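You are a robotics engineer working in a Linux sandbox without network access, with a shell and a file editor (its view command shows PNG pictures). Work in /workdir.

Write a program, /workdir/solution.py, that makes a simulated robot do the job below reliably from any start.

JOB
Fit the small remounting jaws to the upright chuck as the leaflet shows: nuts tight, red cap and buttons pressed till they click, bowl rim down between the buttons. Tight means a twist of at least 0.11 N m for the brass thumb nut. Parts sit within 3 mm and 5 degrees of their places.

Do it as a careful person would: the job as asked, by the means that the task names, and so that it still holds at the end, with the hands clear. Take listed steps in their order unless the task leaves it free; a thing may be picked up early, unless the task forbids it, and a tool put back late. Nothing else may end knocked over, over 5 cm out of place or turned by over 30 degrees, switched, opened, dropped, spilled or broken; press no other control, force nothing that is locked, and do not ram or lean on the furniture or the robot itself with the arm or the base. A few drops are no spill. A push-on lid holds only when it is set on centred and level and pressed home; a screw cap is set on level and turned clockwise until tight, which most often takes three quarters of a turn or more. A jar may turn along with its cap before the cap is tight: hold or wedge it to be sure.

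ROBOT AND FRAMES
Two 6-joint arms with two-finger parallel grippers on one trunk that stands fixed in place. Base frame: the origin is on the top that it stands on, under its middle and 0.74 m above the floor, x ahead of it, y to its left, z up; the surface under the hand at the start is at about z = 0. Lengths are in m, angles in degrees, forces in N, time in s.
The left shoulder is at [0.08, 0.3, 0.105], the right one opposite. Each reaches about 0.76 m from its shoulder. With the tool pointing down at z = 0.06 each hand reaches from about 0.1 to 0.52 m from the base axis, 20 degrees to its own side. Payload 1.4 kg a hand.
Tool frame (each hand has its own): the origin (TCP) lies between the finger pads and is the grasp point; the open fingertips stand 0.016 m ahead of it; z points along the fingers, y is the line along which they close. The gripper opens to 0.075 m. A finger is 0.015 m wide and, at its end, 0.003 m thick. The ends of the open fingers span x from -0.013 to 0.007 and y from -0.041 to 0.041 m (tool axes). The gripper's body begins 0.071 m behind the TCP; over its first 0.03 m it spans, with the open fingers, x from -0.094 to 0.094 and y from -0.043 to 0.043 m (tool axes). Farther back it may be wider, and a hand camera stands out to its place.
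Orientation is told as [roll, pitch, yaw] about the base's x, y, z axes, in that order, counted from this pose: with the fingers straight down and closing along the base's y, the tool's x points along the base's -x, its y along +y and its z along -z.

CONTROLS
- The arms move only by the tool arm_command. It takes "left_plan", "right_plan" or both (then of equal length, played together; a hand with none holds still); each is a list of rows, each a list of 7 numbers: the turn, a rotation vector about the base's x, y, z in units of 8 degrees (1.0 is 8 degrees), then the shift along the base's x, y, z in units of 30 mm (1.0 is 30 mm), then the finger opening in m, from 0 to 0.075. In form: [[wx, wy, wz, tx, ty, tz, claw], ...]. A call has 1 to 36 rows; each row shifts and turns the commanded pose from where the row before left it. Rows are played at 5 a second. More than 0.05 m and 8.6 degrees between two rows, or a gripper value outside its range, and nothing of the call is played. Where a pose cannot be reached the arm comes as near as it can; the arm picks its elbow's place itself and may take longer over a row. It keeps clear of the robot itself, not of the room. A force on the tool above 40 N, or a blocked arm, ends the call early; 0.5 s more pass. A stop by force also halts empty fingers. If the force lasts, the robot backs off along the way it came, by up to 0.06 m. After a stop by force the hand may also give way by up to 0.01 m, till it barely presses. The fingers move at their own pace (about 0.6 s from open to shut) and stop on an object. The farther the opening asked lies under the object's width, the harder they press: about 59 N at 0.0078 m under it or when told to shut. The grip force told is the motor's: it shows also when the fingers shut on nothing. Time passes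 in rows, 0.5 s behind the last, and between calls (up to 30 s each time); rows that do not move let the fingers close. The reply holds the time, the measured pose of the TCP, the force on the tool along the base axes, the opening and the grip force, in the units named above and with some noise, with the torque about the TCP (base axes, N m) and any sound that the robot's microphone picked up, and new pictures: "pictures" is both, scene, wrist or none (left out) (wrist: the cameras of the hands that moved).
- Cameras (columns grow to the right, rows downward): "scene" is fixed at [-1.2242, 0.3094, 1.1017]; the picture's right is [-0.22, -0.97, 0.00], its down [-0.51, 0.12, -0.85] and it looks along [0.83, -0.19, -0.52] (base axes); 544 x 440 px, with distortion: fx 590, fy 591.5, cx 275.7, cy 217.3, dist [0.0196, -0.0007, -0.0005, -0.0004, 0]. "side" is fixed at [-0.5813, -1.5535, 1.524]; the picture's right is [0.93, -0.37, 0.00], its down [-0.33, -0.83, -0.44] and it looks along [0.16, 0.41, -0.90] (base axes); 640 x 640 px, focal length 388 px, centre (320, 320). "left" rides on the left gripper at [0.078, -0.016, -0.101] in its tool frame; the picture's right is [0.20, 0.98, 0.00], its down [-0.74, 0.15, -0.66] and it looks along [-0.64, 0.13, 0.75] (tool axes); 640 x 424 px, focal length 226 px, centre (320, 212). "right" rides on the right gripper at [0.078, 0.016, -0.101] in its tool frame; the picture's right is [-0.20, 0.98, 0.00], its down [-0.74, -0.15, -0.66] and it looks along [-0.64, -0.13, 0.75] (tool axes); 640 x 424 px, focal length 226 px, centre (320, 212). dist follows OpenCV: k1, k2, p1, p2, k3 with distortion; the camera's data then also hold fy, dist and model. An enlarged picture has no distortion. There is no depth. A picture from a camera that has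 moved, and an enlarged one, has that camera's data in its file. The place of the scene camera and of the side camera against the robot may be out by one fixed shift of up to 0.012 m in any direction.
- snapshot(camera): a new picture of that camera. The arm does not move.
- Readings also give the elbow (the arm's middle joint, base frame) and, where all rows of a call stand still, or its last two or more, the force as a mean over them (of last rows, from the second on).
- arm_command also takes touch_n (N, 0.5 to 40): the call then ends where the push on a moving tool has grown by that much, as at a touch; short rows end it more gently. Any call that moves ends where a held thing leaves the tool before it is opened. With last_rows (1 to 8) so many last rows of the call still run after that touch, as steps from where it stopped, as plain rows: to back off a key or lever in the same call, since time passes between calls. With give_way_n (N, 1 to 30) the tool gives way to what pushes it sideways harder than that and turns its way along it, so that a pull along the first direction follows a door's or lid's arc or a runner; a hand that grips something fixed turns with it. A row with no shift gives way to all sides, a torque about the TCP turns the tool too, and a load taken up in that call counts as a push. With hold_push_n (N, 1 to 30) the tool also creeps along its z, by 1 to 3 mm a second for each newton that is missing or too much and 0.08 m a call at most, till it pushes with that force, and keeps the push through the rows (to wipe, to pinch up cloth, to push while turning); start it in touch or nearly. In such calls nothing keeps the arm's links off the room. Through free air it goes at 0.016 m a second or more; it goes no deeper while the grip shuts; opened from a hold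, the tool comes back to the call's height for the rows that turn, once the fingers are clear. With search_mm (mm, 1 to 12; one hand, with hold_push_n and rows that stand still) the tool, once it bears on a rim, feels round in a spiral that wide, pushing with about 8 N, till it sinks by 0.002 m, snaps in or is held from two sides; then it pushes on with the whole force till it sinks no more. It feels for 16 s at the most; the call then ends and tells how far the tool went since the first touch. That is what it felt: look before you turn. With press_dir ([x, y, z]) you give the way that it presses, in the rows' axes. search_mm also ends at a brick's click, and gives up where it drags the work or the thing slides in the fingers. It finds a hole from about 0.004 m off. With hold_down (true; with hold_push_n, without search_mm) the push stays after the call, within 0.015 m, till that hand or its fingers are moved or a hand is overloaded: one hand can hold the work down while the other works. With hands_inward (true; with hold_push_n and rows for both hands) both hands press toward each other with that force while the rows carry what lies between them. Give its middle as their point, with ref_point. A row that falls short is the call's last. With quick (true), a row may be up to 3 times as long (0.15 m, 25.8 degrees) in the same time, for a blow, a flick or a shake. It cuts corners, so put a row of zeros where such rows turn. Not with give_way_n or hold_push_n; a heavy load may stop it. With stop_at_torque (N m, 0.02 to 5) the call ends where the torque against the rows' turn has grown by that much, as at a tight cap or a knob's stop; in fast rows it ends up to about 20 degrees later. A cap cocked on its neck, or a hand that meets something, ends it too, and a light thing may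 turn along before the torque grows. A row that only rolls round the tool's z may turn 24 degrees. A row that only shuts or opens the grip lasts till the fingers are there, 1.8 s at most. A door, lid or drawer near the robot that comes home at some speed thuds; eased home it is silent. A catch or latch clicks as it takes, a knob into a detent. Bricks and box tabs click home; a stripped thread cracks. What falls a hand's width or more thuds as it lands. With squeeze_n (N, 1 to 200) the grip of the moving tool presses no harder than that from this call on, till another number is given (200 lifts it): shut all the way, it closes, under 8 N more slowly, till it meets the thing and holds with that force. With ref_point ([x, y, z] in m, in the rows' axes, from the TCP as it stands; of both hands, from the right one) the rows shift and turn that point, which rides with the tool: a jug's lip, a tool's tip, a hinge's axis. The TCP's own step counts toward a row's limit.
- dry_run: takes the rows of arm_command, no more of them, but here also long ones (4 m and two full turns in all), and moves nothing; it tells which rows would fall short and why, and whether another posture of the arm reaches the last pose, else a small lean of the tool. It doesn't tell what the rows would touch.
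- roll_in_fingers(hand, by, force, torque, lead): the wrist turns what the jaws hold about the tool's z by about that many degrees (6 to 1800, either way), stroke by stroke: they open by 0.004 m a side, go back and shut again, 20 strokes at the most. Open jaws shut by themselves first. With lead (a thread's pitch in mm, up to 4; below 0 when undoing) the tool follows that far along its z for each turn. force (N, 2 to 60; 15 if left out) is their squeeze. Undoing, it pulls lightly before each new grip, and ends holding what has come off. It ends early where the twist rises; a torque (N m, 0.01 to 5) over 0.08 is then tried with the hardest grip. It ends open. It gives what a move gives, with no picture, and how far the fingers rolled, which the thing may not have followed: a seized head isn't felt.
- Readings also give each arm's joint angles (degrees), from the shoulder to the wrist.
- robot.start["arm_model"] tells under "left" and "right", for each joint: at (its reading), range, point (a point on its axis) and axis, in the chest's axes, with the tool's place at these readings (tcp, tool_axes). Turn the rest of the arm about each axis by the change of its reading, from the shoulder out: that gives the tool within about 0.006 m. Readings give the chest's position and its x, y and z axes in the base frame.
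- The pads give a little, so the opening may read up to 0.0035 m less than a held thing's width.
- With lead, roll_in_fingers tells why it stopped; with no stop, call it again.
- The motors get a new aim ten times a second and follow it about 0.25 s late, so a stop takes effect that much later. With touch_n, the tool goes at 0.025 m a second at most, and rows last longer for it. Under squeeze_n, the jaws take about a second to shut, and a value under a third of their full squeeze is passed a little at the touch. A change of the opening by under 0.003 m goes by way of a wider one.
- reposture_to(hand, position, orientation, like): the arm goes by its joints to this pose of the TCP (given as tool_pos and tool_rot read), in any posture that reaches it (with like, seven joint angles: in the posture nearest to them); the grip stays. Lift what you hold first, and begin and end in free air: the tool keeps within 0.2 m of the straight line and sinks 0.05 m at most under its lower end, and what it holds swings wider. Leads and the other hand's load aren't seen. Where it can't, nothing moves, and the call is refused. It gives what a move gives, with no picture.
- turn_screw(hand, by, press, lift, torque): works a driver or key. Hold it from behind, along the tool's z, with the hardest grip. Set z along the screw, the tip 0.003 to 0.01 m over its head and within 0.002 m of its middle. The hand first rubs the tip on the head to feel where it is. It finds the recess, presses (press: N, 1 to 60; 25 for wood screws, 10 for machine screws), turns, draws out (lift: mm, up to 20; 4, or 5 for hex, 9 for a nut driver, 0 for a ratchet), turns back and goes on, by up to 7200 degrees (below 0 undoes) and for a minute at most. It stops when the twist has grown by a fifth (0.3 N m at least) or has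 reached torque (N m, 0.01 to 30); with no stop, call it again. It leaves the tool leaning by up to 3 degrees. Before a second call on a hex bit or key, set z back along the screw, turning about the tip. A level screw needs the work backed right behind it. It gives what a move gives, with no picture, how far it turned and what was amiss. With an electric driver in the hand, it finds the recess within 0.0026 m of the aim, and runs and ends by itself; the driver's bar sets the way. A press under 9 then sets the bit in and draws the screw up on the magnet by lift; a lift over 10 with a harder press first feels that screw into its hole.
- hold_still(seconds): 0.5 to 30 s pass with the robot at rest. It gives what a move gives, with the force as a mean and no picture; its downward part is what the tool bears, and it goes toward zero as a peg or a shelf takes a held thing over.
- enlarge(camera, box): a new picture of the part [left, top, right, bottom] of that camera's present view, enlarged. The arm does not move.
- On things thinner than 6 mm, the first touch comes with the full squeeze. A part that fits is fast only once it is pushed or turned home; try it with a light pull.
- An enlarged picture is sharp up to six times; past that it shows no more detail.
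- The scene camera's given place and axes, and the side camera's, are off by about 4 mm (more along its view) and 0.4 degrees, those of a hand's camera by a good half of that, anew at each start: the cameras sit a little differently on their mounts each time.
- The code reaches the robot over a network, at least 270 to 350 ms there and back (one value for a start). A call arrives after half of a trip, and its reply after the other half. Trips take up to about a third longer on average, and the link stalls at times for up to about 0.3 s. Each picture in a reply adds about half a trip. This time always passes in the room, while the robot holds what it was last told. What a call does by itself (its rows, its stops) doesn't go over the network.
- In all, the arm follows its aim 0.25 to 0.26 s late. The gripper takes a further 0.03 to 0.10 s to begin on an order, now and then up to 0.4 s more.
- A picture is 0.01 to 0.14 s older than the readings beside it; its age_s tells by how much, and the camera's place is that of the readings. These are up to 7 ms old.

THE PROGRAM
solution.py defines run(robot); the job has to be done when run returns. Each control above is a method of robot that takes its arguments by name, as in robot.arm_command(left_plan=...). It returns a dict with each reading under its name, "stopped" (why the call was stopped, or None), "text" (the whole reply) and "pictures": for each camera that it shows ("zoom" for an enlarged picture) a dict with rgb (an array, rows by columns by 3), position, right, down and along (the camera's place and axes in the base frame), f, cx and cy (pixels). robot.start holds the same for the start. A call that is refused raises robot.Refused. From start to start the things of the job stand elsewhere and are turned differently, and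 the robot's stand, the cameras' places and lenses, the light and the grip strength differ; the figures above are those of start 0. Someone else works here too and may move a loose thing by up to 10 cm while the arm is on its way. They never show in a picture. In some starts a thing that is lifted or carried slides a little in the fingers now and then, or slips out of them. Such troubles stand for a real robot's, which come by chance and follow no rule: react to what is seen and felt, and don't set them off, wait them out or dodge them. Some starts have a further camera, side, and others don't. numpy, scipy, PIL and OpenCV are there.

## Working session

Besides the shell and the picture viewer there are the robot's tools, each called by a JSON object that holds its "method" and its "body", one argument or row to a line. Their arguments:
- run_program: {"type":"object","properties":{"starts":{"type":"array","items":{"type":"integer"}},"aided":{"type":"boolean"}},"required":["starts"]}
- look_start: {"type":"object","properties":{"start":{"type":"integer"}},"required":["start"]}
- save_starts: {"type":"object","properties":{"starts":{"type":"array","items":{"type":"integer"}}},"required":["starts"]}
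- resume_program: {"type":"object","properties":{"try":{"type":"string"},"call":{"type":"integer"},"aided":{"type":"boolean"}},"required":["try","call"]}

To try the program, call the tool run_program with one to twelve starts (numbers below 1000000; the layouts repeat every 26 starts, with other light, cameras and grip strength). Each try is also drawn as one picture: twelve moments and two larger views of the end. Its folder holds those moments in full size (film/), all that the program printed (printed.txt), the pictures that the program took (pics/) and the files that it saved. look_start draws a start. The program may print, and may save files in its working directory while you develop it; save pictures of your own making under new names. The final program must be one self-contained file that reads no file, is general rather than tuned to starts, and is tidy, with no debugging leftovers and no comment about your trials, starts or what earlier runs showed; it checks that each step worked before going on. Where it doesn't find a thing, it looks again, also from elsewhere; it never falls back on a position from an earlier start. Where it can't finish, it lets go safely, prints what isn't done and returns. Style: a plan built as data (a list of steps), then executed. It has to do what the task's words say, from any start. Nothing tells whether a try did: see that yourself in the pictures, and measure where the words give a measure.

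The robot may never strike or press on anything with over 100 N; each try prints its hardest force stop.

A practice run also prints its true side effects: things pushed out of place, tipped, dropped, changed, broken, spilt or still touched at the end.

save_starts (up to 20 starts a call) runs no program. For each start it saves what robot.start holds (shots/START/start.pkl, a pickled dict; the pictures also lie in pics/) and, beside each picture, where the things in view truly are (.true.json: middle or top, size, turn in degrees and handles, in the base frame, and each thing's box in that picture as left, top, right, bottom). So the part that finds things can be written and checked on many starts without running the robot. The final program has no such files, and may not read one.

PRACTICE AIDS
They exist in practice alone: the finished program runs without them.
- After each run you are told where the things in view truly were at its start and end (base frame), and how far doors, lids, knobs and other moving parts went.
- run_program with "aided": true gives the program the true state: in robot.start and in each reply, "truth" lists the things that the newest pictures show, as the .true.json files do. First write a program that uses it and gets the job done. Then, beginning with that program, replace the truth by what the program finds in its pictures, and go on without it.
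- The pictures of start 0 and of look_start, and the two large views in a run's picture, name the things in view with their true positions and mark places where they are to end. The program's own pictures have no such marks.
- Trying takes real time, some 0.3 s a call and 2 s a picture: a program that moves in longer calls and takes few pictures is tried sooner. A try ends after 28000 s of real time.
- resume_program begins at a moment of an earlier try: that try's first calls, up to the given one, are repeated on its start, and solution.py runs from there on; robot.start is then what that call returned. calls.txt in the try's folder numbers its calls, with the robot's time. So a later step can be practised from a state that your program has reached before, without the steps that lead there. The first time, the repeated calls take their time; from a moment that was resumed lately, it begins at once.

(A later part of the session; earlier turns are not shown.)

```bash
cd /workdir && ls -la . src runs && cat build.sh && wc -l src/*
```

```text
.:
total 180
drwxr-xr-x 10 agent agent  4096 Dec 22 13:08 .
drwxr-xr-x 22 root  root   4096 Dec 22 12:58 ..
drwxr-xr-x  2 agent agent  4096 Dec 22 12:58 __pycache__
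-rwxr-xr-x  1 agent agent   131 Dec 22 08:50 build.sh
-rw-r--r--  1 agent agent  1554 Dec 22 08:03 dev.py
-rw-r--r--  1 agent agent   995 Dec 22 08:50 devv.py
-rw-r--r--  1 agent agent  2941 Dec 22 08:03 g1.py
-rw-r--r--  1 agent agent  3722 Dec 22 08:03 g2.py
-rw-r--r--  1 agent agent  1296 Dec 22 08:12 g3.py
-rw-r--r--  1 agent agent  3053 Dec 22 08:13 g4.py
-rw-r--r--  1 agent agent  3634 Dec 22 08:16 g5.py
-rw-r--r--  1 agent agent  1805 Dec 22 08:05 k1.py
-rw-r--r--  1 agent agent   602 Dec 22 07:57 lay.py
-rw-r--r--  1 agent agent   919 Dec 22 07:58 mont.py
drwxr-xr-x  2 agent agent  4096 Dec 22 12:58 pics
drwxr-xr-x 20 agent agent  4096 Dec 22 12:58 runs
-rw-r--r--  1 agent agent   977 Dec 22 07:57 sheet.py
drwxr-xr-x 28 agent agent  4096 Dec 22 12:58 shots
-rw-r--r--  1 agent agent 45281 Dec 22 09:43 solution.py
drwxr-xr-x  2 agent agent  4096 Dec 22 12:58 src
drwxr-xr-x  2 agent agent  4096 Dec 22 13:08 src_old_013
drwxr-xr-x  3 agent agent  4096 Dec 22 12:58 start0
-rw-r--r--  1 agent agent  1171 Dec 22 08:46 t1.py
-rw-r--r--  1 agent agent  1996 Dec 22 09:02 t10.py
-rw-r--r--  1 agent agent  1345 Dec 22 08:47 t2.py
-rw-r--r--  1 agent agent  1770 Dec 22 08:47 t3.py
-rw-r--r--  1 agent agent   597 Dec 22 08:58 t4.py
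-rw-r--r--  1 agent agent  1479 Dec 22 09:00 t5.py
-rw-r--r--  1 agent agent  1586 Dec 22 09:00 t6.py
-rw-r--r--  1 agent agent   761 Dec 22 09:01 t7.py
-rw-r--r--  1 agent agent  2557 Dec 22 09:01 t8.py
-rw-r--r--  1 agent agent   590 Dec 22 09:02 t9.py
drwxr-xr-x  2 agent agent  4096 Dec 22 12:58 v

runs:
total 80
drwxr-xr-x 20 agent agent 4096 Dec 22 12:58 .
drwxr-xr-x 10 agent agent 4096 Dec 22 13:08 ..
drwxr-xr-x  3 agent agent 4096 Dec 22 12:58 002_start1
drwxr-xr-x  2 agent agent 4096 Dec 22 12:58 004_start3
drwxr-xr-x  2 agent agent 4096 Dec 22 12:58 005_start3
drwxr-xr-x  2 agent agent 4096 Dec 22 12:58 006_start3
drwxr-xr-x  2 agent agent 4096 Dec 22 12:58 006_start8
drwxr-xr-x  2 agent agent 4096 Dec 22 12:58 007_start11
drwxr-xr-x  2 agent agent 4096 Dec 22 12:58 007_start14
drwxr-xr-x  2 agent agent 4096 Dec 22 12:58 007_start16
drwxr-xr-x  2 agent agent 4096 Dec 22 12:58 007_start2
drwxr-xr-x  2 agent agent 4096 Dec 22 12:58 007_start23
drwxr-xr-x  2 agent agent 4096 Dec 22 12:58 007_start9
drwxr-xr-x  2 agent agent 4096 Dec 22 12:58 008_start3
drwxr-xr-x  2 agent agent 4096 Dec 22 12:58 009_start3
drwxr-xr-x  2 agent agent 4096 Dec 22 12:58 010_start3
drwxr-xr-x  2 agent agent 4096 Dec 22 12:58 011_start3
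drwxr-xr-x  2 agent agent 4096 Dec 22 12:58 011_start8
drwxr-xr-x  2 agent agent 4096 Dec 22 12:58 012_start3
drwxr-xr-x  2 agent agent 4096 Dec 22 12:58 013_start3

src:
total 76
drwxr-xr-x  2 agent agent  4096 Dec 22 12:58 .
drwxr-xr-x 10 agent agent  4096 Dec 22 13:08 ..
-rw-r--r--  1 agent agent  4733 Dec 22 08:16 a_core.py
-rw-r--r--  1 agent agent 10169 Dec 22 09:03 b_shapes.py
-rw-r--r--  1 agent agent  8175 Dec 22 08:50 c_vision.py
-rw-r--r--  1 agent agent  9163 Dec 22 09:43 d_hand.py
-rw-r--r--  1 agent agent  4099 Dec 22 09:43 e_world.py
-rw-r--r--  1 agent agent  1861 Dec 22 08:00 x0.py
-rw-r--r--  1 agent agent  3003 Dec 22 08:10 x1.py
-rw-r--r--  1 agent agent  7659 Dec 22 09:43 x2.py
-rw-r--r--  1 agent agent  1283 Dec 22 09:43 x3.py
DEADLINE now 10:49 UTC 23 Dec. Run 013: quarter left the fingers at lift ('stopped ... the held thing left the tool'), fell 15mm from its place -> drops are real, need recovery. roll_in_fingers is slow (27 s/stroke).
Chuck typ. (0.35,-0.15) or (0.35,-0.05). tints vs table green (logR/G, logB/G, logG): quarter(.33,-.03,.4) board(.48,-.22,-.1) bowl(.52,-.37,.08) plate(.03,.33,-.5) dark(.21,.19,-.85) cap(1.3,.05,-.7) nut(.47,-.84,.15)
#!/bin/bash
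# usage: build.sh extra files...
cd /workdir; cat src/[a-e]_*.py "$@" > solution.py; python3 -m py_compile solution.py
  168 src/a_core.py
  227 src/b_shapes.py
  152 src/c_vision.py
  204 src/d_hand.py
   94 src/e_world.py
   32 src/x0.py
   60 src/x1.py
  123 src/x2.py
   19 src/x3.py
 1079 total
```

```bash
cd /workdir && cat src/a_core.py src/b_shapes.py
```

```text
"""Fit the small remounting jaws to the upright chuck, as the leaflet shows.

Everything is found with the two wrist cameras: the known shapes of the parts are
fitted to the edges in the pictures. The same fits tell where the hand truly is,
which the soft arms' own readings do not.
"""
import itertools
from collections import namedtuple

import cv2
import numpy as np
from scipy import ndimage
from scipy.spatial import ConvexHull
from scipy.spatial.transform import Rotation

MM = 1e-3
DEG = np.pi / 180
HANDS = ("left", "right")


# ---------------------------------------------------------------- poses

def shift(x=0.0, y=0.0, z=0.0):
    T = np.eye(4)
    T[:3, 3] = x, y, z
    return T


def turn(axis, angle):
    c, s = np.cos(angle), np.sin(angle)
    j, k = (axis + 1) % 3, (axis + 2) % 3
    T = np.eye(4)
    T[j, j] = T[k, k] = c
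    T[k, j], T[j, k] = s, -s
    return T


def level(x, y, z, yaw=0.0):
    return shift(x, y, z) @ turn(2, yaw)


def twist(v):
    """The pose made of a rotation vector v[:3] and a shift v[3:]."""
    T = shift(*v[3:])
    T[:3, :3] = cv2.Rodrigues(np.array(v[:3], float))[0]
    return T


def inv(T):
    U = np.eye(4)
    U[:3, :3] = T[:3, :3].T
    U[:3, 3] = -T[:3, :3].T @ T[:3, 3]
    return U


def carry(T, points):
    return np.asarray(points) @ T[:3, :3].T + T[:3, 3]


def gap(A, B):
    """The turn and the shift, in base axes, that take pose A to pose B."""
    spin = Rotation.from_matrix(B[:3, :3] @ A[:3, :3].T).as_rotvec()
    return np.r_[spin, B[:3, 3] - A[:3, 3]]


def moved(T, v):
    """Pose T turned by v[:3] about its own origin and shifted by v[3:], in base axes."""
    U = T.copy()
    U[:3, :3] = twist(v)[:3, :3] @ T[:3, :3]
    U[:3, 3] += v[3:]
    return U


def raised(T, height):
    return shift(z=height) @ T


def heading(T):
    return np.arctan2(T[1, 0], T[0, 0])


def lean(T):
    return np.arccos(np.clip(T[2, 2], -1, 1))


def apart(A, B):
    return np.linalg.norm(A[:2, 3] - B[:2, 3])


def wrap(angle, period=2 * np.pi):
    return (angle + period / 2) % period - period / 2


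def unit(v):
    v = np.asarray(v, float)
    return v / np.maximum(np.linalg.norm(v, axis=-1, keepdims=True), 1e-12)


norm = np.linalg.norm
DOWN = np.diag([-1.0, 1.0, -1.0, 1.0])


# ---------------------------------------------------------------- the arm's links

SHOULDER_OUT, UPPER_ARM, FOREARM, WRIST_DROP = 0.02, 0.264, (0.245, 0.06), 0.074
WRIST_TO_TOOL = shift(-0.044, 0, -0.1663) @ DOWN
JOINT_AXES = (2, 1, 1, 1, 0, 2)
LINKS = (np.eye(4), shift(SHOULDER_OUT), shift(z=UPPER_ARM), shift(FOREARM[0], 0, FOREARM[1]),
         shift(z=-WRIST_DROP), np.eye(4))
JOINT_LOW = np.array([-140, -80, -70, -170, -80, -114]) * DEG
JOINT_HIGH = np.array([140, 110, 78, -5, 80, 114]) * DEG


def joint_frames(foot, q):
    T, frames = shift(*foot), []
    for link, axis, angle in zip(LINKS, JOINT_AXES, q):
        T = T @ link @ turn(axis, angle)
        frames.append(T)
    return frames


def tool_pose(foot, q):
    return joint_frames(foot, q)[-1] @ WRIST_TO_TOOL


def jacobian(foot, q):
    """Turn and shift of the tool (base axes) for each joint's turn."""
    frames = joint_frames(foot, q)
    tcp = (frames[-1] @ WRIST_TO_TOOL)[:3, 3]
    axes = np.array([T[:3, axis] for T, axis in zip(frames, JOINT_AXES)])
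    return np.c_[axes, np.cross(axes, tcp - np.array([T[:3, 3] for T in frames]))].T


def joint_angles(foot, T):
    """The elbow-up joint angles for a tool pose, or None if it is too far."""
    W = T @ inv(WRIST_TO_TOOL)
    p = W[:3, 3] - foot
    swing = np.arctan2(p[1], p[0])
    M = turn(2, -swing)[:3, :3] @ W[:3, :3]
    pitch = np.arctan2(M[0, 2], M[2, 2])
    r = np.hypot(p[0], p[1]) - SHOULDER_OUT + WRIST_DROP * np.sin(pitch)
    z = p[2] + WRIST_DROP * np.cos(pitch)
    a, b = UPPER_ARM, np.hypot(*FOREARM)
    c = (r * r + z * z - a * a - b * b) / (2 * a * b)
    if abs(c) > 1:
        return None
    bend = np.arccos(c)
    shoulder = np.arctan2(r, z) - np.arctan2(b * np.sin(bend), a + b * np.cos(bend))
    elbow = bend - np.arctan2(*FOREARM)
    return np.array([swing, shoulder, elbow, pitch - shoulder - elbow,
                     -np.arcsin(np.clip(M[1, 2], -1, 1)), np.arctan2(M[1, 0], M[1, 1])])


def joint_room(q):
    """How far the joint that is nearest to its end still is from it."""
    return -1.0 if q is None else min((q - JOINT_LOW).min(), (JOINT_HIGH - q).min())


def nominal_camera(hand):
    side = 1 if hand == "right" else -1
    along = unit([-0.6433, -0.1327 * side, 0.754])
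    right = np.array([-0.202 * side, 0.9794, 0])
    right = unit(right - along * (right @ along))
    T = shift(0.0786, 0.016 * side, -0.1)
    T[:3, :3] = np.c_[right, np.cross(along, right), along]
    return T


# ---------------------------------------------------------------- shapes

# How the colour changes across an edge, going toward its inner side.
ANY = np.zeros(3)
LIGHT = unit([1.0, 0.5, 0.0])
DARK = -LIGHT
WARM = unit([1.0, -1.0, 0.0])
YELLOW = unit([1.0, 0.6, -1.6])
BLUE = unit([-0.3, -0.7, 1.0])
GREY = unit([0.0, -1.0, 0.3])

Edges = namedtuple("Edges", "points tangents inward colours")


def join(edges):
    return Edges(*(np.vstack(part) for part in zip(*edges)))


def ring(radius, z, angles, centre=(0, 0)):
    return np.c_[centre[0] + radius * np.cos(angles), centre[1] + radius * np.sin(angles), z + 0 * angles]


def arc_edge(radius, z, colour, count, centre=(0, 0), middle=0.0, span=np.pi):
    angles = middle + span * ((np.arange(count) + 0.5) * 2 / count - 1)
    out = ring(1, 0, angles)
    return Edges(ring(radius, z, angles, centre), np.cross([0, 0, 1], out), -out, np.tile(colour, (count, 1)))


def line_edge(a, b, inward, colour, count):
    a, b = np.asarray(a, float), np.asarray(b, float)
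    points = a + (b - a) * ((np.arange(count) + 0.5) / count)[:, None]
    return Edges(points, *(np.tile(v, (count, 1)) for v in (unit(b - a), unit(inward), colour)))


def lathe(profile, centre=(0, 0), sides=48):
    """Points on a turned body with this profile of (radius, height) in mm."""
    angles = np.arange(sides) * 2 * np.pi / sides
    return np.vstack([ring(r * MM, z * MM, angles, centre) for r, z in profile])


def box(x, y, z):
    return np.array(list(itertools.product(x, y, z))) * MM


class Solid:
    """A convex piece. With a colour, its outline is used for fitting."""

    def __init__(self, points, colour=None, count=40, coarse=None):
        self.points, self.colour, self.count = points, colour, count
        self.centre = (points.min(0) + points.max(0)) / 2
        self.radius = norm(points - self.centre, axis=1).max()
        hull = ConvexHull(points if coarse is None else points[::coarse])
        self.planes = np.unique(hull.equations.round(6), axis=0)

    def outline(self, eye):
        """The edge that the piece shows against what lies behind it."""
        ahead = unit(self.centre - eye)
        across = unit(np.cross(ahead, np.eye(3)[np.argmin(abs(ahead))]))
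        rays = self.points - eye
        flat = rays @ np.c_[across, np.cross(ahead, across)] / (rays @ ahead)[:, None]
        order = cv2.convexHull(flat.astype(np.float32), returnPoints=False).ravel()
        order = np.r_[order, order[0]]
        run = np.r_[0, np.cumsum(norm(np.diff(flat[order], axis=0), axis=1))]
        at = (np.arange(self.count) + 0.5) * run[-1] / self.count
        i = np.searchsorted(run, at) - 1
        a, b = self.points[order[i]], self.points[order[i + 1]]
        points = a + (b - a) * ((at - run[i]) / (run[i + 1] - run[i]))[:, None]
        return Edges(points, unit(b - a), unit(self.centre - points), np.tile(self.colour, (self.count, 1)))

    def hides(self, eye, points, margin):
        """Which points lie behind the piece, grown by the margin."""
        rays = points - eye
        length = norm(rays, axis=1)
        miss = norm(np.cross(rays, self.centre - eye), axis=1) / length
        near = np.flatnonzero(miss < self.radius + abs(margin))
        hidden = np.zeros(len(points), bool)
        if len(near):
            outside = self.planes[:, :3] @ eye + self.planes[:, 3] - margin
            slope = rays[near] @ self.planes[:, :3].T
            cut = -outside / np.where(abs(slope) < 1e-12, 1e-12, slope)
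            enter = np.where(slope < 0, cut, 0).max(1)
            leave = np.where(slope >= 0, cut, 1).min(1)
            hidden[near] = (enter < leave) & ((1 - enter) * length[near] > 3 * max(margin, 0))
        return hidden

    def clearance(self, points):
        return (points @ self.planes[:, :3].T + self.planes[:, 3]).max(1)


class Shape:
    def __init__(self, solids, marks=()):
        self.solids = solids
        self.marks = [join(marks)] if marks else []

    def edges(self, eye):
        parts = self.marks + [s.outline(eye) for s in self.solids if s.colour is not None]
        edges = join(parts)
        return Edges(*(a[~self.hides(eye, edges.points, -0.4 * MM)] for a in edges))

    def hides(self, eye, points, margin):
        return np.any([s.hides(eye, points, margin) for s in self.solids], axis=0)


class Thing:
    def __init__(self, name, shape, pose):
        self.name, self.shape, self.pose = name, shape, pose

    def edges(self, eye):
        e, R = self.shape.edges(carry(inv(self.pose), eye)), self.pose[:3, :3]
        return Edges(carry(self.pose, e.points), e.tangents @ R.T, e.inward @ R.T, e.colours)

    def hides(self, eye, points, margin):
        back = inv(self.pose)
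        return self.shape.hides(carry(back, eye), carry(back, points), margin)

    def clearance(self, points):
        local = carry(inv(self.pose), points)
        return min(s.clearance(local).min() for s in self.shape.solids)


# The parts. A part's origin is on its axis, in the face that it sits on;
# a quarter's is on the chuck's axis, with x along its middle line.
CHUCK_TOP, BORE_DEPTH, STUD_HEIGHT = 72.5 * MM, 8 * MM, 17 * MM
STUD_RADIUS, PIN_RADIUS, PIN_ANGLE = 46 * MM, 43.5 * MM, 27 * DEG
INNER, OUTER, PLY = 34 * MM, 92 * MM, 12 * MM
BUTTON_RADIUS, BUTTON_ANGLE = 80 * MM, 22.5 * DEG
BOARD_TOP, BOARD_PITCH = 18 * MM, 42 * MM


def polar(radius, angle):
    return radius * np.cos(angle), radius * np.sin(angle)


def quarter_shape():
    holes = [(polar(STUD_RADIUS, 0), 3.2 * MM)]
    for side in (1, -1):
        holes.append((polar(PIN_RADIUS, side * PIN_ANGLE), 2.67 * MM))
        holes += [(polar(r * MM, side * BUTTON_ANGLE), 2.88 * MM) for r in (56, 68, 80)]
    marks = [arc_edge(r, PLY, DARK, 10, centre) for centre, r in holes]
    marks += [arc_edge(OUTER, PLY, LIGHT, 40, span=43 * DEG), arc_edge(INNER, PLY, DARK, 16, span=41 * DEG)]
    for side in (1, -1):
        along, inward = unit([1, side, 0]), unit([1, -side, 0])
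        start = inward * 0.64 * MM + [0, 0, PLY]
        marks.append(line_edge(start + along * 36 * MM, start + along * 90 * MM, inward, LIGHT, 18))
    wedges = [np.vstack([ring(r, z, a + np.linspace(-15, 15, 4) * DEG) for r in (INNER, OUTER) for z in (0, PLY)])
              for a in (-29.5 * DEG, 0, 29.5 * DEG)]
    return Shape([Solid(w) for w in wedges], marks)


def chuck_shape():
    marks = [arc_edge(11.05 * MM, -BORE_DEPTH, ANY, 24)]
    solids = [Solid(lathe([(52, -64), (52, -9)], sides=16))]
    for angle in np.arange(4) * 90 * DEG:
        marks += [arc_edge(52.5 * MM, 0, ANY, 22, middle=angle, span=42 * DEG),
                  arc_edge(18 * MM, 0, ANY, 8, middle=angle, span=36 * DEG)]
        along, across = ring(1, 0, np.array([45, 135]) * DEG + angle)
        for side in (1, -1):
            start = across * side * 1.5 * MM
            marks.append(line_edge(start + along * 21 * MM, start + along * 50 * MM, across, ANY, 7))
        solids.append(Solid(lathe([(3, 2), (3, 16.4), (2.5, 17)], polar(STUD_RADIUS, angle), 16), LIGHT, 14))
        solids += [Solid(lathe([(2.5, 0), (2.5, 7), (1.5, 8)], polar(PIN_RADIUS, angle + a), 8))
                   for a in (PIN_ANGLE, -PIN_ANGLE)]
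    return Shape(solids, marks)


def button_shape(r=9.0, h=16.0, rounding=2.5):
    top = [(r - rounding * (1 - np.cos(a)), h - rounding * (1 - np.sin(a))) for a in np.linspace(0, 90, 4) * DEG]
    return Shape([Solid(lathe([(r, 0)] + top), DARK, 44, 4)])


def nut_shape(r=10.8, low=5.0, high=13.0, face=10.3, bore=3.3):
    return Shape([Solid(lathe([(r, low), (r, high), (face, 14)]), YELLOW, 44, 4)],
                 [arc_edge(bore * MM, 14 * MM, DARK, 20), arc_edge(face * MM, 14 * MM, LIGHT, 30)])


def cap_shape(r=14.9, thick=2.6, base=7.0, knob=6.6, h=17.0):
    return Shape([Solid(lathe([(r, thick - 0.8), (r, thick)]), WARM, 48, 4),
                  Solid(lathe([(base, 3), (knob, h - 1), (knob - 1, h)]), ANY, 30, 4)])


def bowl_shape():
    profile = [(70, 0), (70, 12), (69.1, 20), (66, 30), (59.7, 38), (52, 45), (43.4, 50), (32, 54)]
    return Shape([Solid(lathe(profile), WARM, 110, 4), Solid(lathe([(22, 54), (22, 63)], sides=16))],
                 [arc_edge(22.1 * MM, 63 * MM, ANY, 50)])


def board_shape(x=105.0, y=63.0):
    return Shape([Solid(box((-x, x), (-y, y), (0, BOARD_TOP / MM)), WARM, 150)])


def plate_shape(half=62.0, top=10.0, screw=52.0, head=4.0):
    return Shape([Solid(box((-half, half), (-half, half), (0, top)), BLUE, 100)],
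                 [arc_edge(head * MM, top * MM, LIGHT, 10, (x * screw * MM, y * screw * MM))
                  for x in (1, -1) for y in (1, -1)])


QUARTER, CHUCK, BUTTON, NUT = quarter_shape(), chuck_shape(), button_shape(), nut_shape()
CAP, BOWL, BOARD, PLATE = cap_shape(), bowl_shape(), board_shape(), plate_shape()

# One finger's corners in mm, in tool axes, with y counted from its pad.
FINGER = np.array([[8.08, -0.75, 13.26], [-6.45, -0.13, 15.23], [-39.03, 1.36, -22.45],
                   [6.31, 3.69, 11.55], [6.26, 7.53, -10.46], [7.03, 17.98, -37.45]])


def finger_shape(side):
    tip = [[7.5, -0.5, 14], [-7.2, -0.5, 15.4], [6, 3.6, 14], [-7.2, 3, 15.4]]
    waist = [[7, 0, -10], [-29, 0, -10], [6, 7.5, -10], [-29, 5, -10]]
    root = [[7, 1, -62], [-74, 1, -62], [7, 28, -62], [-74, 28, -62]]
    mirror = np.array([1, side, 1]) * MM
    corners = FINGER * mirror
    spans = ((0, 1, [0, 0, -1], 5), (1, 2, [1, 0, 0], 16), (3, 4, [0, -side, 0], 12), (4, 5, [0, -side, 0], 12))
    marks = [line_edge(0.85 * corners[a] + 0.15 * corners[b], 0.15 * corners[a] + 0.85 * corners[b], inward, DARK, n)
             for a, b, inward, n in spans]
    end = corners[0] + [0, side * 1.6 * MM, 0]
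    marks.append(line_edge(end - [0, 0.4 * MM, 0], end + [0, 0.4 * MM, 0], [0, 0, -1], DARK, 3))
    return Shape([Solid(np.array(tip + waist) * mirror), Solid(np.array(waist + root) * mirror)], marks)


FINGERS = {side: finger_shape(side) for side in (1, -1)}
PALM = Shape([Solid(box((-94, 7), (-48, 48), (-105, -60)))])


def gripper(tool, opening):
    fingers = [Thing("finger", FINGERS[side], tool @ shift(y=side * opening / 2)) for side in (1, -1)]
    return fingers + [Thing("palm", PALM, tool)]
```

```bash
cd /workdir && cat src/c_vision.py
```

```text
# ---------------------------------------------------------------- fitting shapes to pictures

class Picture:
    def __init__(self, data):
        self.rgb = cv2.GaussianBlur(np.asarray(data["rgb"], np.float32), (0, 0), 0.6)
        self.f = data["f"]
        self.centre = np.array([data["cx"], data["cy"]]) - 0.5
        self.size = np.array(self.rgb.shape[1::-1])

    def project(self, camera, points):
        local = (points - camera[:3, 3]) @ camera[:3, :3]
        return self.centre + self.f * local[..., :2] / np.maximum(local[..., 2:], 1e-3)

    def inside(self, pixels, border=2):
        return np.all((pixels > border) & (pixels < self.size - 1 - border), axis=-1)

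    def sample(self, pixels, image=None):
        pixels = np.clip(pixels, -1e4, 1e4).astype(np.float32)
        return cv2.remap(self.rgb if image is None else image, pixels[..., 0], pixels[..., 1],
                         cv2.INTER_LINEAR, borderMode=cv2.BORDER_REPLICATE)

    def normals(self, camera, edges):
        """Where the edge points show, and the direction across each toward its inner side."""
        pixels = self.project(camera, edges.points)
        along = unit(self.project(camera, edges.points + 1e-4 * edges.tangents) - pixels)
        across = along[:, ::-1] * [1, -1]
        inner = self.project(camera, edges.points + 1e-4 * edges.inward) - pixels
        return pixels, across * np.where((inner * across).sum(1) < 0, -1, 1)[:, None]

    def find_edges(self, pixels, across, colours, reach):
        """For each point: how far across it the best edge lies, and that edge's contrast."""
        step = 0.5 if reach < 8 else 1.0
        offsets = np.arange(-np.ceil(reach / step) - 3, np.ceil(reach / step) + 4) * step
        line = pixels[:, None] + across[:, None] * offsets[:, None]
        aside = (across[:, ::-1] * [1, -1])[:, None]
        values = sum(self.sample(line + k * aside) for k in (-1, 0, 1)) / 3
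        slope = ndimage.gaussian_filter1d(values, 0.7 / step, axis=1, order=1, mode="nearest") / step
        strength = contrast(slope, colours[:, None])
        peak = (strength[:, 1:-1] >= strength[:, :-2]) & (strength[:, 1:-1] > strength[:, 2:])
        nearness = np.exp(-0.7 * (offsets[1:-1] / reach) ** 2) * (abs(offsets[1:-1]) <= reach)
        merit = np.sqrt(np.maximum(strength[:, 1:-1], 0)) * peak * nearness
        rows, best = np.arange(len(pixels)), merit.argmax(1) + 1
        before, top, after = (strength[rows, best + k] for k in (-1, 0, 1))
        fine = np.clip(0.5 * (before - after) / np.minimum(before - 2 * top + after, -1e-6), -1, 1)
        return offsets[best] + step * fine, top * (merit.max(1) > 0)


def contrast(slope, colours):
    signed = (slope * colours).sum(-1)
    return np.where(np.any(colours != 0, axis=-1), signed, norm(slope, axis=-1) * 0.7)


def visible_edges(camera, things, others, margin=1.0 * MM):
    """The things' edges that nothing hides, and the index of the thing that each belongs to."""
    eye, parts, owners = camera[:3, 3], [], []
    for index, thing in enumerate(things):
        edges = thing.edges(eye)
        parts.append(edges)
        owners.append(np.full(len(edges.points), index))
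    edges, owners = join(parts), np.concatenate(owners)
    shown = (edges.points - eye) @ camera[:3, 2] > 0.02
    for index, thing in enumerate(things):
        if len(things) > 1:
            shown &= ~(thing.hides(eye, edges.points, 0.3 * MM) & (owners != index))
    for other in others:
        shown &= ~other.hides(eye, edges.points, margin)
    return Edges(*(a[shown] for a in edges)), owners[shown]


Fit = namedtuple("Fit", "change quality count spread shares")
NO_FIT = Fit(np.zeros(6), 0.0, 0, np.eye(6), np.zeros(0))
FAINT = 1.6


def fit(pictures, camera, things, others, pivot, doubt, reaches=(4, 2.5, 1.5, 0.8), start=None):
    """The rigid change that brings the things onto the edges in the pictures.

    doubt is the covariance of the change: turns about and shifts along the
    pivot's axes. reaches says how far the edges are sought in each round, in mm.
    """
    x = np.zeros(6) if start is None else np.array(start, float)
    prior = np.linalg.inv(doubt)

    def seen_from():
        return pivot @ inv(twist(x)) @ inv(pivot) @ camera

    for reach in reaches:
        view = seen_from()
        back = view @ inv(camera)
        hiding = [Thing(o.name, o.shape, back @ o.pose) for o in others]
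        edges, owners = visible_edges(view, things, hiding, max(1.0, reach / 2) * MM)
        rounds, free = [], np.ones(len(owners), bool)
        for picture in sorted(pictures, key=lambda p: -p.f):
            pixels, across = picture.normals(view, edges)
            scale = picture.f / np.maximum((edges.points - view[:3, 3]) @ view[:3, 2], 0.02)
            use = free & picture.inside(pixels, 4)
            if use.sum() < 3:
                continue
            free &= ~use
            span = max(1.5, reach * MM * np.median(scale[use]))
            offset, strength = picture.find_edges(pixels[use], across[use], edges.colours[use], span)
            noise = np.hypot(0.25, max(0.1, reach / 6) * MM * scale[use])
            rounds.append((picture, carry(inv(pivot), edges.points[use]), pixels[use] + across[use] * offset[:, None],
                           across[use], np.clip(strength / FAINT - 1, 0, 3) / 3, noise, owners[use]))
        if not rounds:
            return NO_FIT
        for _ in range(5):
            information, pull, good = prior.copy(), -prior @ x, []
            for picture, points, found, across, trust, noise, _ in rounds:
                to_camera = inv(camera) @ pivot
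                turned = points @ twist(x)[:3, :3].T
                local = carry(to_camera, turned + x[3:])
                error = ((picture.centre + picture.f * local[:, :2] / local[:, 2:] - found) * across).sum(1)
                push = np.c_[across, -(across * local[:, :2]).sum(1) / local[:, 2]] * picture.f / local[:, 2:]
                push = push @ to_camera[:3, :3]
                rows = np.c_[np.cross(turned, push), push]
                weight = trust / (1 + (error / noise / 1.5) ** 2) ** 2 / noise ** 2 / 4
                information += (rows * weight[:, None]).T @ rows
                pull -= rows.T @ (weight * error)
                good.append((abs(error) < 2 * noise) & (trust > 0))
            x += np.linalg.solve(information, pull)
    good, owners = np.concatenate(good), np.concatenate([r[-1] for r in rounds])
    shares = np.bincount(owners, good, len(things)) / np.maximum(np.bincount(owners, None, len(things)), 8)
    return Fit(x, good.mean(), int(good.sum()), np.linalg.inv(information), shares)


def scan(picture, camera, things, others, pivot, extent, step, yaws=(0.0,)):
    """The shift in the pivot's plane and the turn about its z at which the things' edges match best."""
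    distance = max(norm(pivot[:3, 3] - camera[:3, 3]), 0.05)
    blurred = cv2.GaussianBlur(picture.rgb, (0, 0), max(0.5, 0.4 * step * picture.f / distance))
    slopes = [cv2.Sobel(blurred, cv2.CV_32F, 1 - k, k) / 8 for k in (0, 1)]
    ticks = np.arange(-np.ceil(extent / step), np.ceil(extent / step) + 1) * step
    grid = np.array([(x, y, 0) for x in ticks for y in ticks if np.hypot(x, y) <= extent + step])
    best = (-1.0, np.zeros(6))
    for yaw in yaws:
        change = pivot @ turn(2, yaw) @ inv(pivot)
        edges, _ = visible_edges(camera, [Thing(t.name, t.shape, change @ t.pose) for t in things], others)
        if len(edges.points) < 8:
            continue
        edges = Edges(*(a[::len(a) // 250 + 1] for a in edges))
        _, across = picture.normals(camera, edges)
        pixels = picture.project(camera, edges.points + (grid @ pivot[:3, :3].T)[:, None])
        slope = sum(picture.sample(pixels, slopes[k]) * across[:, k, None] for k in (0, 1))
        strength = np.clip(contrast(slope, edges.colours), 0, None)
        inside = picture.inside(pixels)
        score = (inside * strength / (strength + 4)).sum(1) / np.maximum(inside.sum(1), 0.6 * inside.sum(1).max() + 1)
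        i = score.argmax()
        if score[i] > best[0]:
            best = (score[i], np.r_[0, 0, yaw, grid[i]])
    return best
```

```bash
cd /workdir && cat src/d_hand.py
```

```text
# ---------------------------------------------------------------- the hands

class Trouble(Exception):
    """A step did not work out."""


ROW_SHIFT, ROW_TURN, MOST_ROWS, WIDE_OPEN = 40 * MM, 8.2 * DEG, 36, 75 * MM
JOINT_LAG = np.array([0.25, 0.6, 0.5, 0.55, 0.45, 0.4]) * DEG
JOINT_PLAY = np.array([0.35, 0.02, 0.02, 0.2, 0.17, 0.15]) * DEG
JOINT_STIFFNESS = np.array([80, 80, 80, 10, 10, 10])
SHAKE = (1.2, -1.05, 0.9, -0.8, 0.7, -0.6, 0.5, -0.4, 0.3, -0.2, 0.0)


def sizes(turns, shifts):
    return np.r_[np.ones(3) * turns * DEG, np.ones(3) * shifts * MM]


def lever(arm):
    """Maps a turn and a shift at one point to those at the point that lies this far from it."""
    M = np.eye(6)
    M[3:, :3] = np.cross(np.eye(3), arm).T
    return M


class Errors:
    """A Kalman filter for how far each tool truly lies from its reading, and for the chuck's place."""

    LOCAL = np.r_[JOINT_PLAY / 2, sizes(0.25, 0.8)]
    ARM = np.r_[np.full(6, 1.8 * DEG), np.full(3, 0.5 * DEG), sizes(0.5, 4), sizes(0.3, 1.2), LOCAL]
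    CHUCK = np.r_[sizes(0, 30)[:2], 5 * DEG, 30 * MM, 30 * MM, 0.5 * MM]

    def __init__(self):
        self.spread = np.diag(np.r_[self.ARM, self.ARM, self.CHUCK] ** 2)
        self.state = np.zeros(len(self.spread))

    def block(self, hand):
        first = HANDS.index(hand.name) * len(self.ARM)
        return np.arange(first, first + len(self.ARM))

    def effect(self, hand, T):
        """How each entry of the state turns and shifts the tool at this pose."""
        q = joint_angles(hand.foot, T)
        J = jacobian(hand.foot, hand.q if q is None else q)
        sag = J[:, 1:4] * (-J[5, 1:4] / 0.3 - [1, 0.9, 0])
        M = np.zeros((6, len(self.state)))
        M[:, self.block(hand)] = np.c_[J, sag, lever(T[:3, 3] - hand.foot), np.kron(np.eye(2), T[:3, :3]),
                                       J, np.eye(6)]
        return M

    def drift(self, hand, turns):
        """What was learnt about one posture fades as the joints turn away from it."""
        local = self.block(hand)[-len(self.LOCAL):]
        keep = np.exp(-np.r_[abs(turns) / JOINT_PLAY / 2 + 0.1, np.full(6, norm(turns) / (60 * DEG))])
        self.state[local] *= keep
        self.spread[local] *= keep[:, None]
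        self.spread[:, local] *= keep
        self.spread[local, local] += (1 - keep ** 2) * self.LOCAL ** 2

    def learn(self, effect, prior, change, spread):
        gain = self.spread @ effect.T @ np.linalg.inv(prior)
        self.state += gain @ change
        self.spread += gain @ (spread - prior) @ gain.T


class Hand:
    """One arm. Poses are true poses, unless they are called read or aim."""

    def __init__(self, robot, name, errors):
        self.robot, self.name, self.errors = robot, name, errors
        points = np.array(robot.start["arm_model"][name]["point"])
        self.foot = np.r_[points[0, :2], points[1, 2]] + robot.start["chest position"]
        self.mount = nominal_camera(name)
        self.claw = WIDE_OPEN
        self.held = None
        self.q = None
        self.take_in(robot.start)
        self.aim = self.read
        self.lead = np.array([-JOINT_LAG, JOINT_LAG])

    def take_in(self, reply):
        self.reply = reply
        self.read = shift(*reply[self.name + "_tool_pos"])
        self.read[:3, :3] = Rotation.from_euler("xyz", reply[self.name + "_tool_rot"], degrees=True).as_matrix()
        self.read = self.read @ DOWN
        self.opening = reply[self.name + "_opening"]
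        self.force = np.array(reply.get(self.name + "_mean force", reply[self.name + "_force"]))
        q = joint_angles(self.foot, self.read)
        if q is not None:
            if self.q is not None:
                self.errors.drift(self, q - self.q)
            self.q = q
        self.pictures = [Picture(p) for camera, p in reply.get("pictures", {}).items() if camera == self.name]
        return reply

    @property
    def tool(self):
        return moved(self.read, self.errors.effect(self, self.read) @ self.errors.state)

    @property
    def camera(self):
        return self.tool @ self.mount

    def reading_at(self, pose):
        T = pose
        for _ in range(3):
            T = moved(pose, -self.errors.effect(self, T) @ self.errors.state)
        return T

    def angles_at(self, pose):
        return joint_angles(self.foot, self.reading_at(pose))

    def play(self, aims, claws=None, **options):
        """Sends the tool through these aims, one a row."""
        rows = []
        for aim, claw in zip(aims, claws or [self.claw] * len(aims)):
            step = gap(self.aim, aim)
            rows.append([float(v) for v in np.r_[step[:3] / (8 * DEG), step[3:] / (30 * MM), claw]])
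            self.aim, self.claw = aim, claw
        while rows:
            extra = options if len(rows) <= MOST_ROWS else {}
            reply = self.take_in(self.robot.arm_command(**{self.name + "_plan": rows[:MOST_ROWS]}, **extra))
            rows = rows[MOST_ROWS:]
            if reply["stopped"] or "out of reach" in reply["text"]:
                self.aim = self.read
                break
        return reply

    def line(self, start, end, step=ROW_SHIFT):
        change = gap(start, end)
        count = int(max(1, np.ceil(norm(change[3:]) / step), np.ceil(norm(change[:3]) / ROW_TURN)))
        return [moved(start, change * (i + 1) / count) for i in range(count)]

    def swing(self, start, end):
        """Aims from one pose to another along which all joints turn evenly."""
        a, b = (joint_angles(self.foot, T) for T in (start, end))
        a = self.q if a is None else a
        for count in itertools.count(1):
            aims = [tool_pose(self.foot, a + (b - a) * i / count) for i in range(count + 1)]
            steps = np.array([gap(A, B) for A, B in zip(aims, aims[1:])])
            if norm(steps[:, :3], axis=1).max() < ROW_TURN and norm(steps[:, 3:], axis=1).max() < ROW_SHIFT:
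                return self.line(start, aims[0]) * bool(norm(gap(start, aims[0])) > 1e-4) + aims[1:]

    def settle(self, aims, **options):
        """Ends these aims by rocking every joint less and less, which frees it from its friction."""
        q = joint_angles(self.foot, aims[-1]) - self.lead.mean(0) * 0
        rocking = [tool_pose(self.foot, q + a * DEG * np.array([0.5, 1, -1, 1, 0.9, 0.8])) for a in SHAKE]
        reply = self.play(aims + rocking, **options)
        self.lead = q - self.q + [-JOINT_LAG, JOINT_LAG]
        return reply

    def drive(self, path, **options):
        """Turns the joints through these angles, leading each by as much as it is known to trail."""
        start, way = self.q, np.sign(path[-1] - self.q) * (abs(path[-1] - self.q) > 0.03 * DEG)
        lead = self.lead.mean(0) + way * (self.lead[1] - self.lead[0]) / 2
        aims = [tool_pose(self.foot, q + lead) for q in path]
        reply = self.play(self.line(self.aim, aims[0]) + aims[1:] + aims[-1:], **options)
        return reply, way, start

    def steer(self, path, **options):
        """As drive, through free air: how far each joint then trails is kept for the next move."""
        reply, way, start = self.drive(path, **options)
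        if not reply["stopped"]:
            for j in np.flatnonzero(way):
                self.lead[int(way[j] > 0), j] += 0.7 * np.clip(path[-1][j] - self.q[j], -0.4 * DEG, 0.4 * DEG)
        return reply

    def straight(self, pose, step=12 * MM):
        return [joint_angles(self.foot, T) for T in self.line(self.read, self.reading_at(pose), step)]

    def press(self, pose, force, **options):
        """Aims beyond the pose by as much as it takes to push straight down with this force."""
        q = self.angles_at(pose)
        q = q + self.lead.mean(0) - jacobian(self.foot, q)[5] * force / JOINT_STIFFNESS
        aims = self.line(self.aim, tool_pose(self.foot, q), 10 * MM)
        return self.play(aims + aims[-1:] * 2, **options)

    def relax(self, **options):
        """Stops pushing."""
        aims = self.line(self.aim, tool_pose(self.foot, self.q + self.lead.mean(0)), 15 * MM)
        return self.play(aims, **options)

    def grip(self, claw, **options):
        return self.play([self.aim] * 3, [claw] * 3, **options)

    def zoom(self, points):
        """Adds an enlarged picture of these points to the present one."""
        picture = self.pictures[0]
        pixels = np.clip(picture.project(self.camera, points), 0, picture.size)
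        low, high = pixels.min(0), pixels.max(0)
        half = picture.size * np.clip(((high - low + 24) / picture.size).max(), 1 / 5, 0.6) / 2
        middle = np.clip((low + high) / 2, half, picture.size - half)
        box = [int(v) for v in np.r_[middle - half, middle + half]]
        self.pictures.append(Picture(self.robot.enlarge(camera=self.name, box=box)["pictures"]["zoom"]))

    def snap(self):
        if not self.pictures:
            self.pictures = [Picture(self.robot.snapshot(camera=self.name)["pictures"][self.name])]

    def body(self):
        """The gripper and what it holds."""
        load = [Thing(self.held.name, self.held.shape, self.tool @ self.held.pose)] if self.held else []
        return gripper(self.tool, self.opening) + load
```

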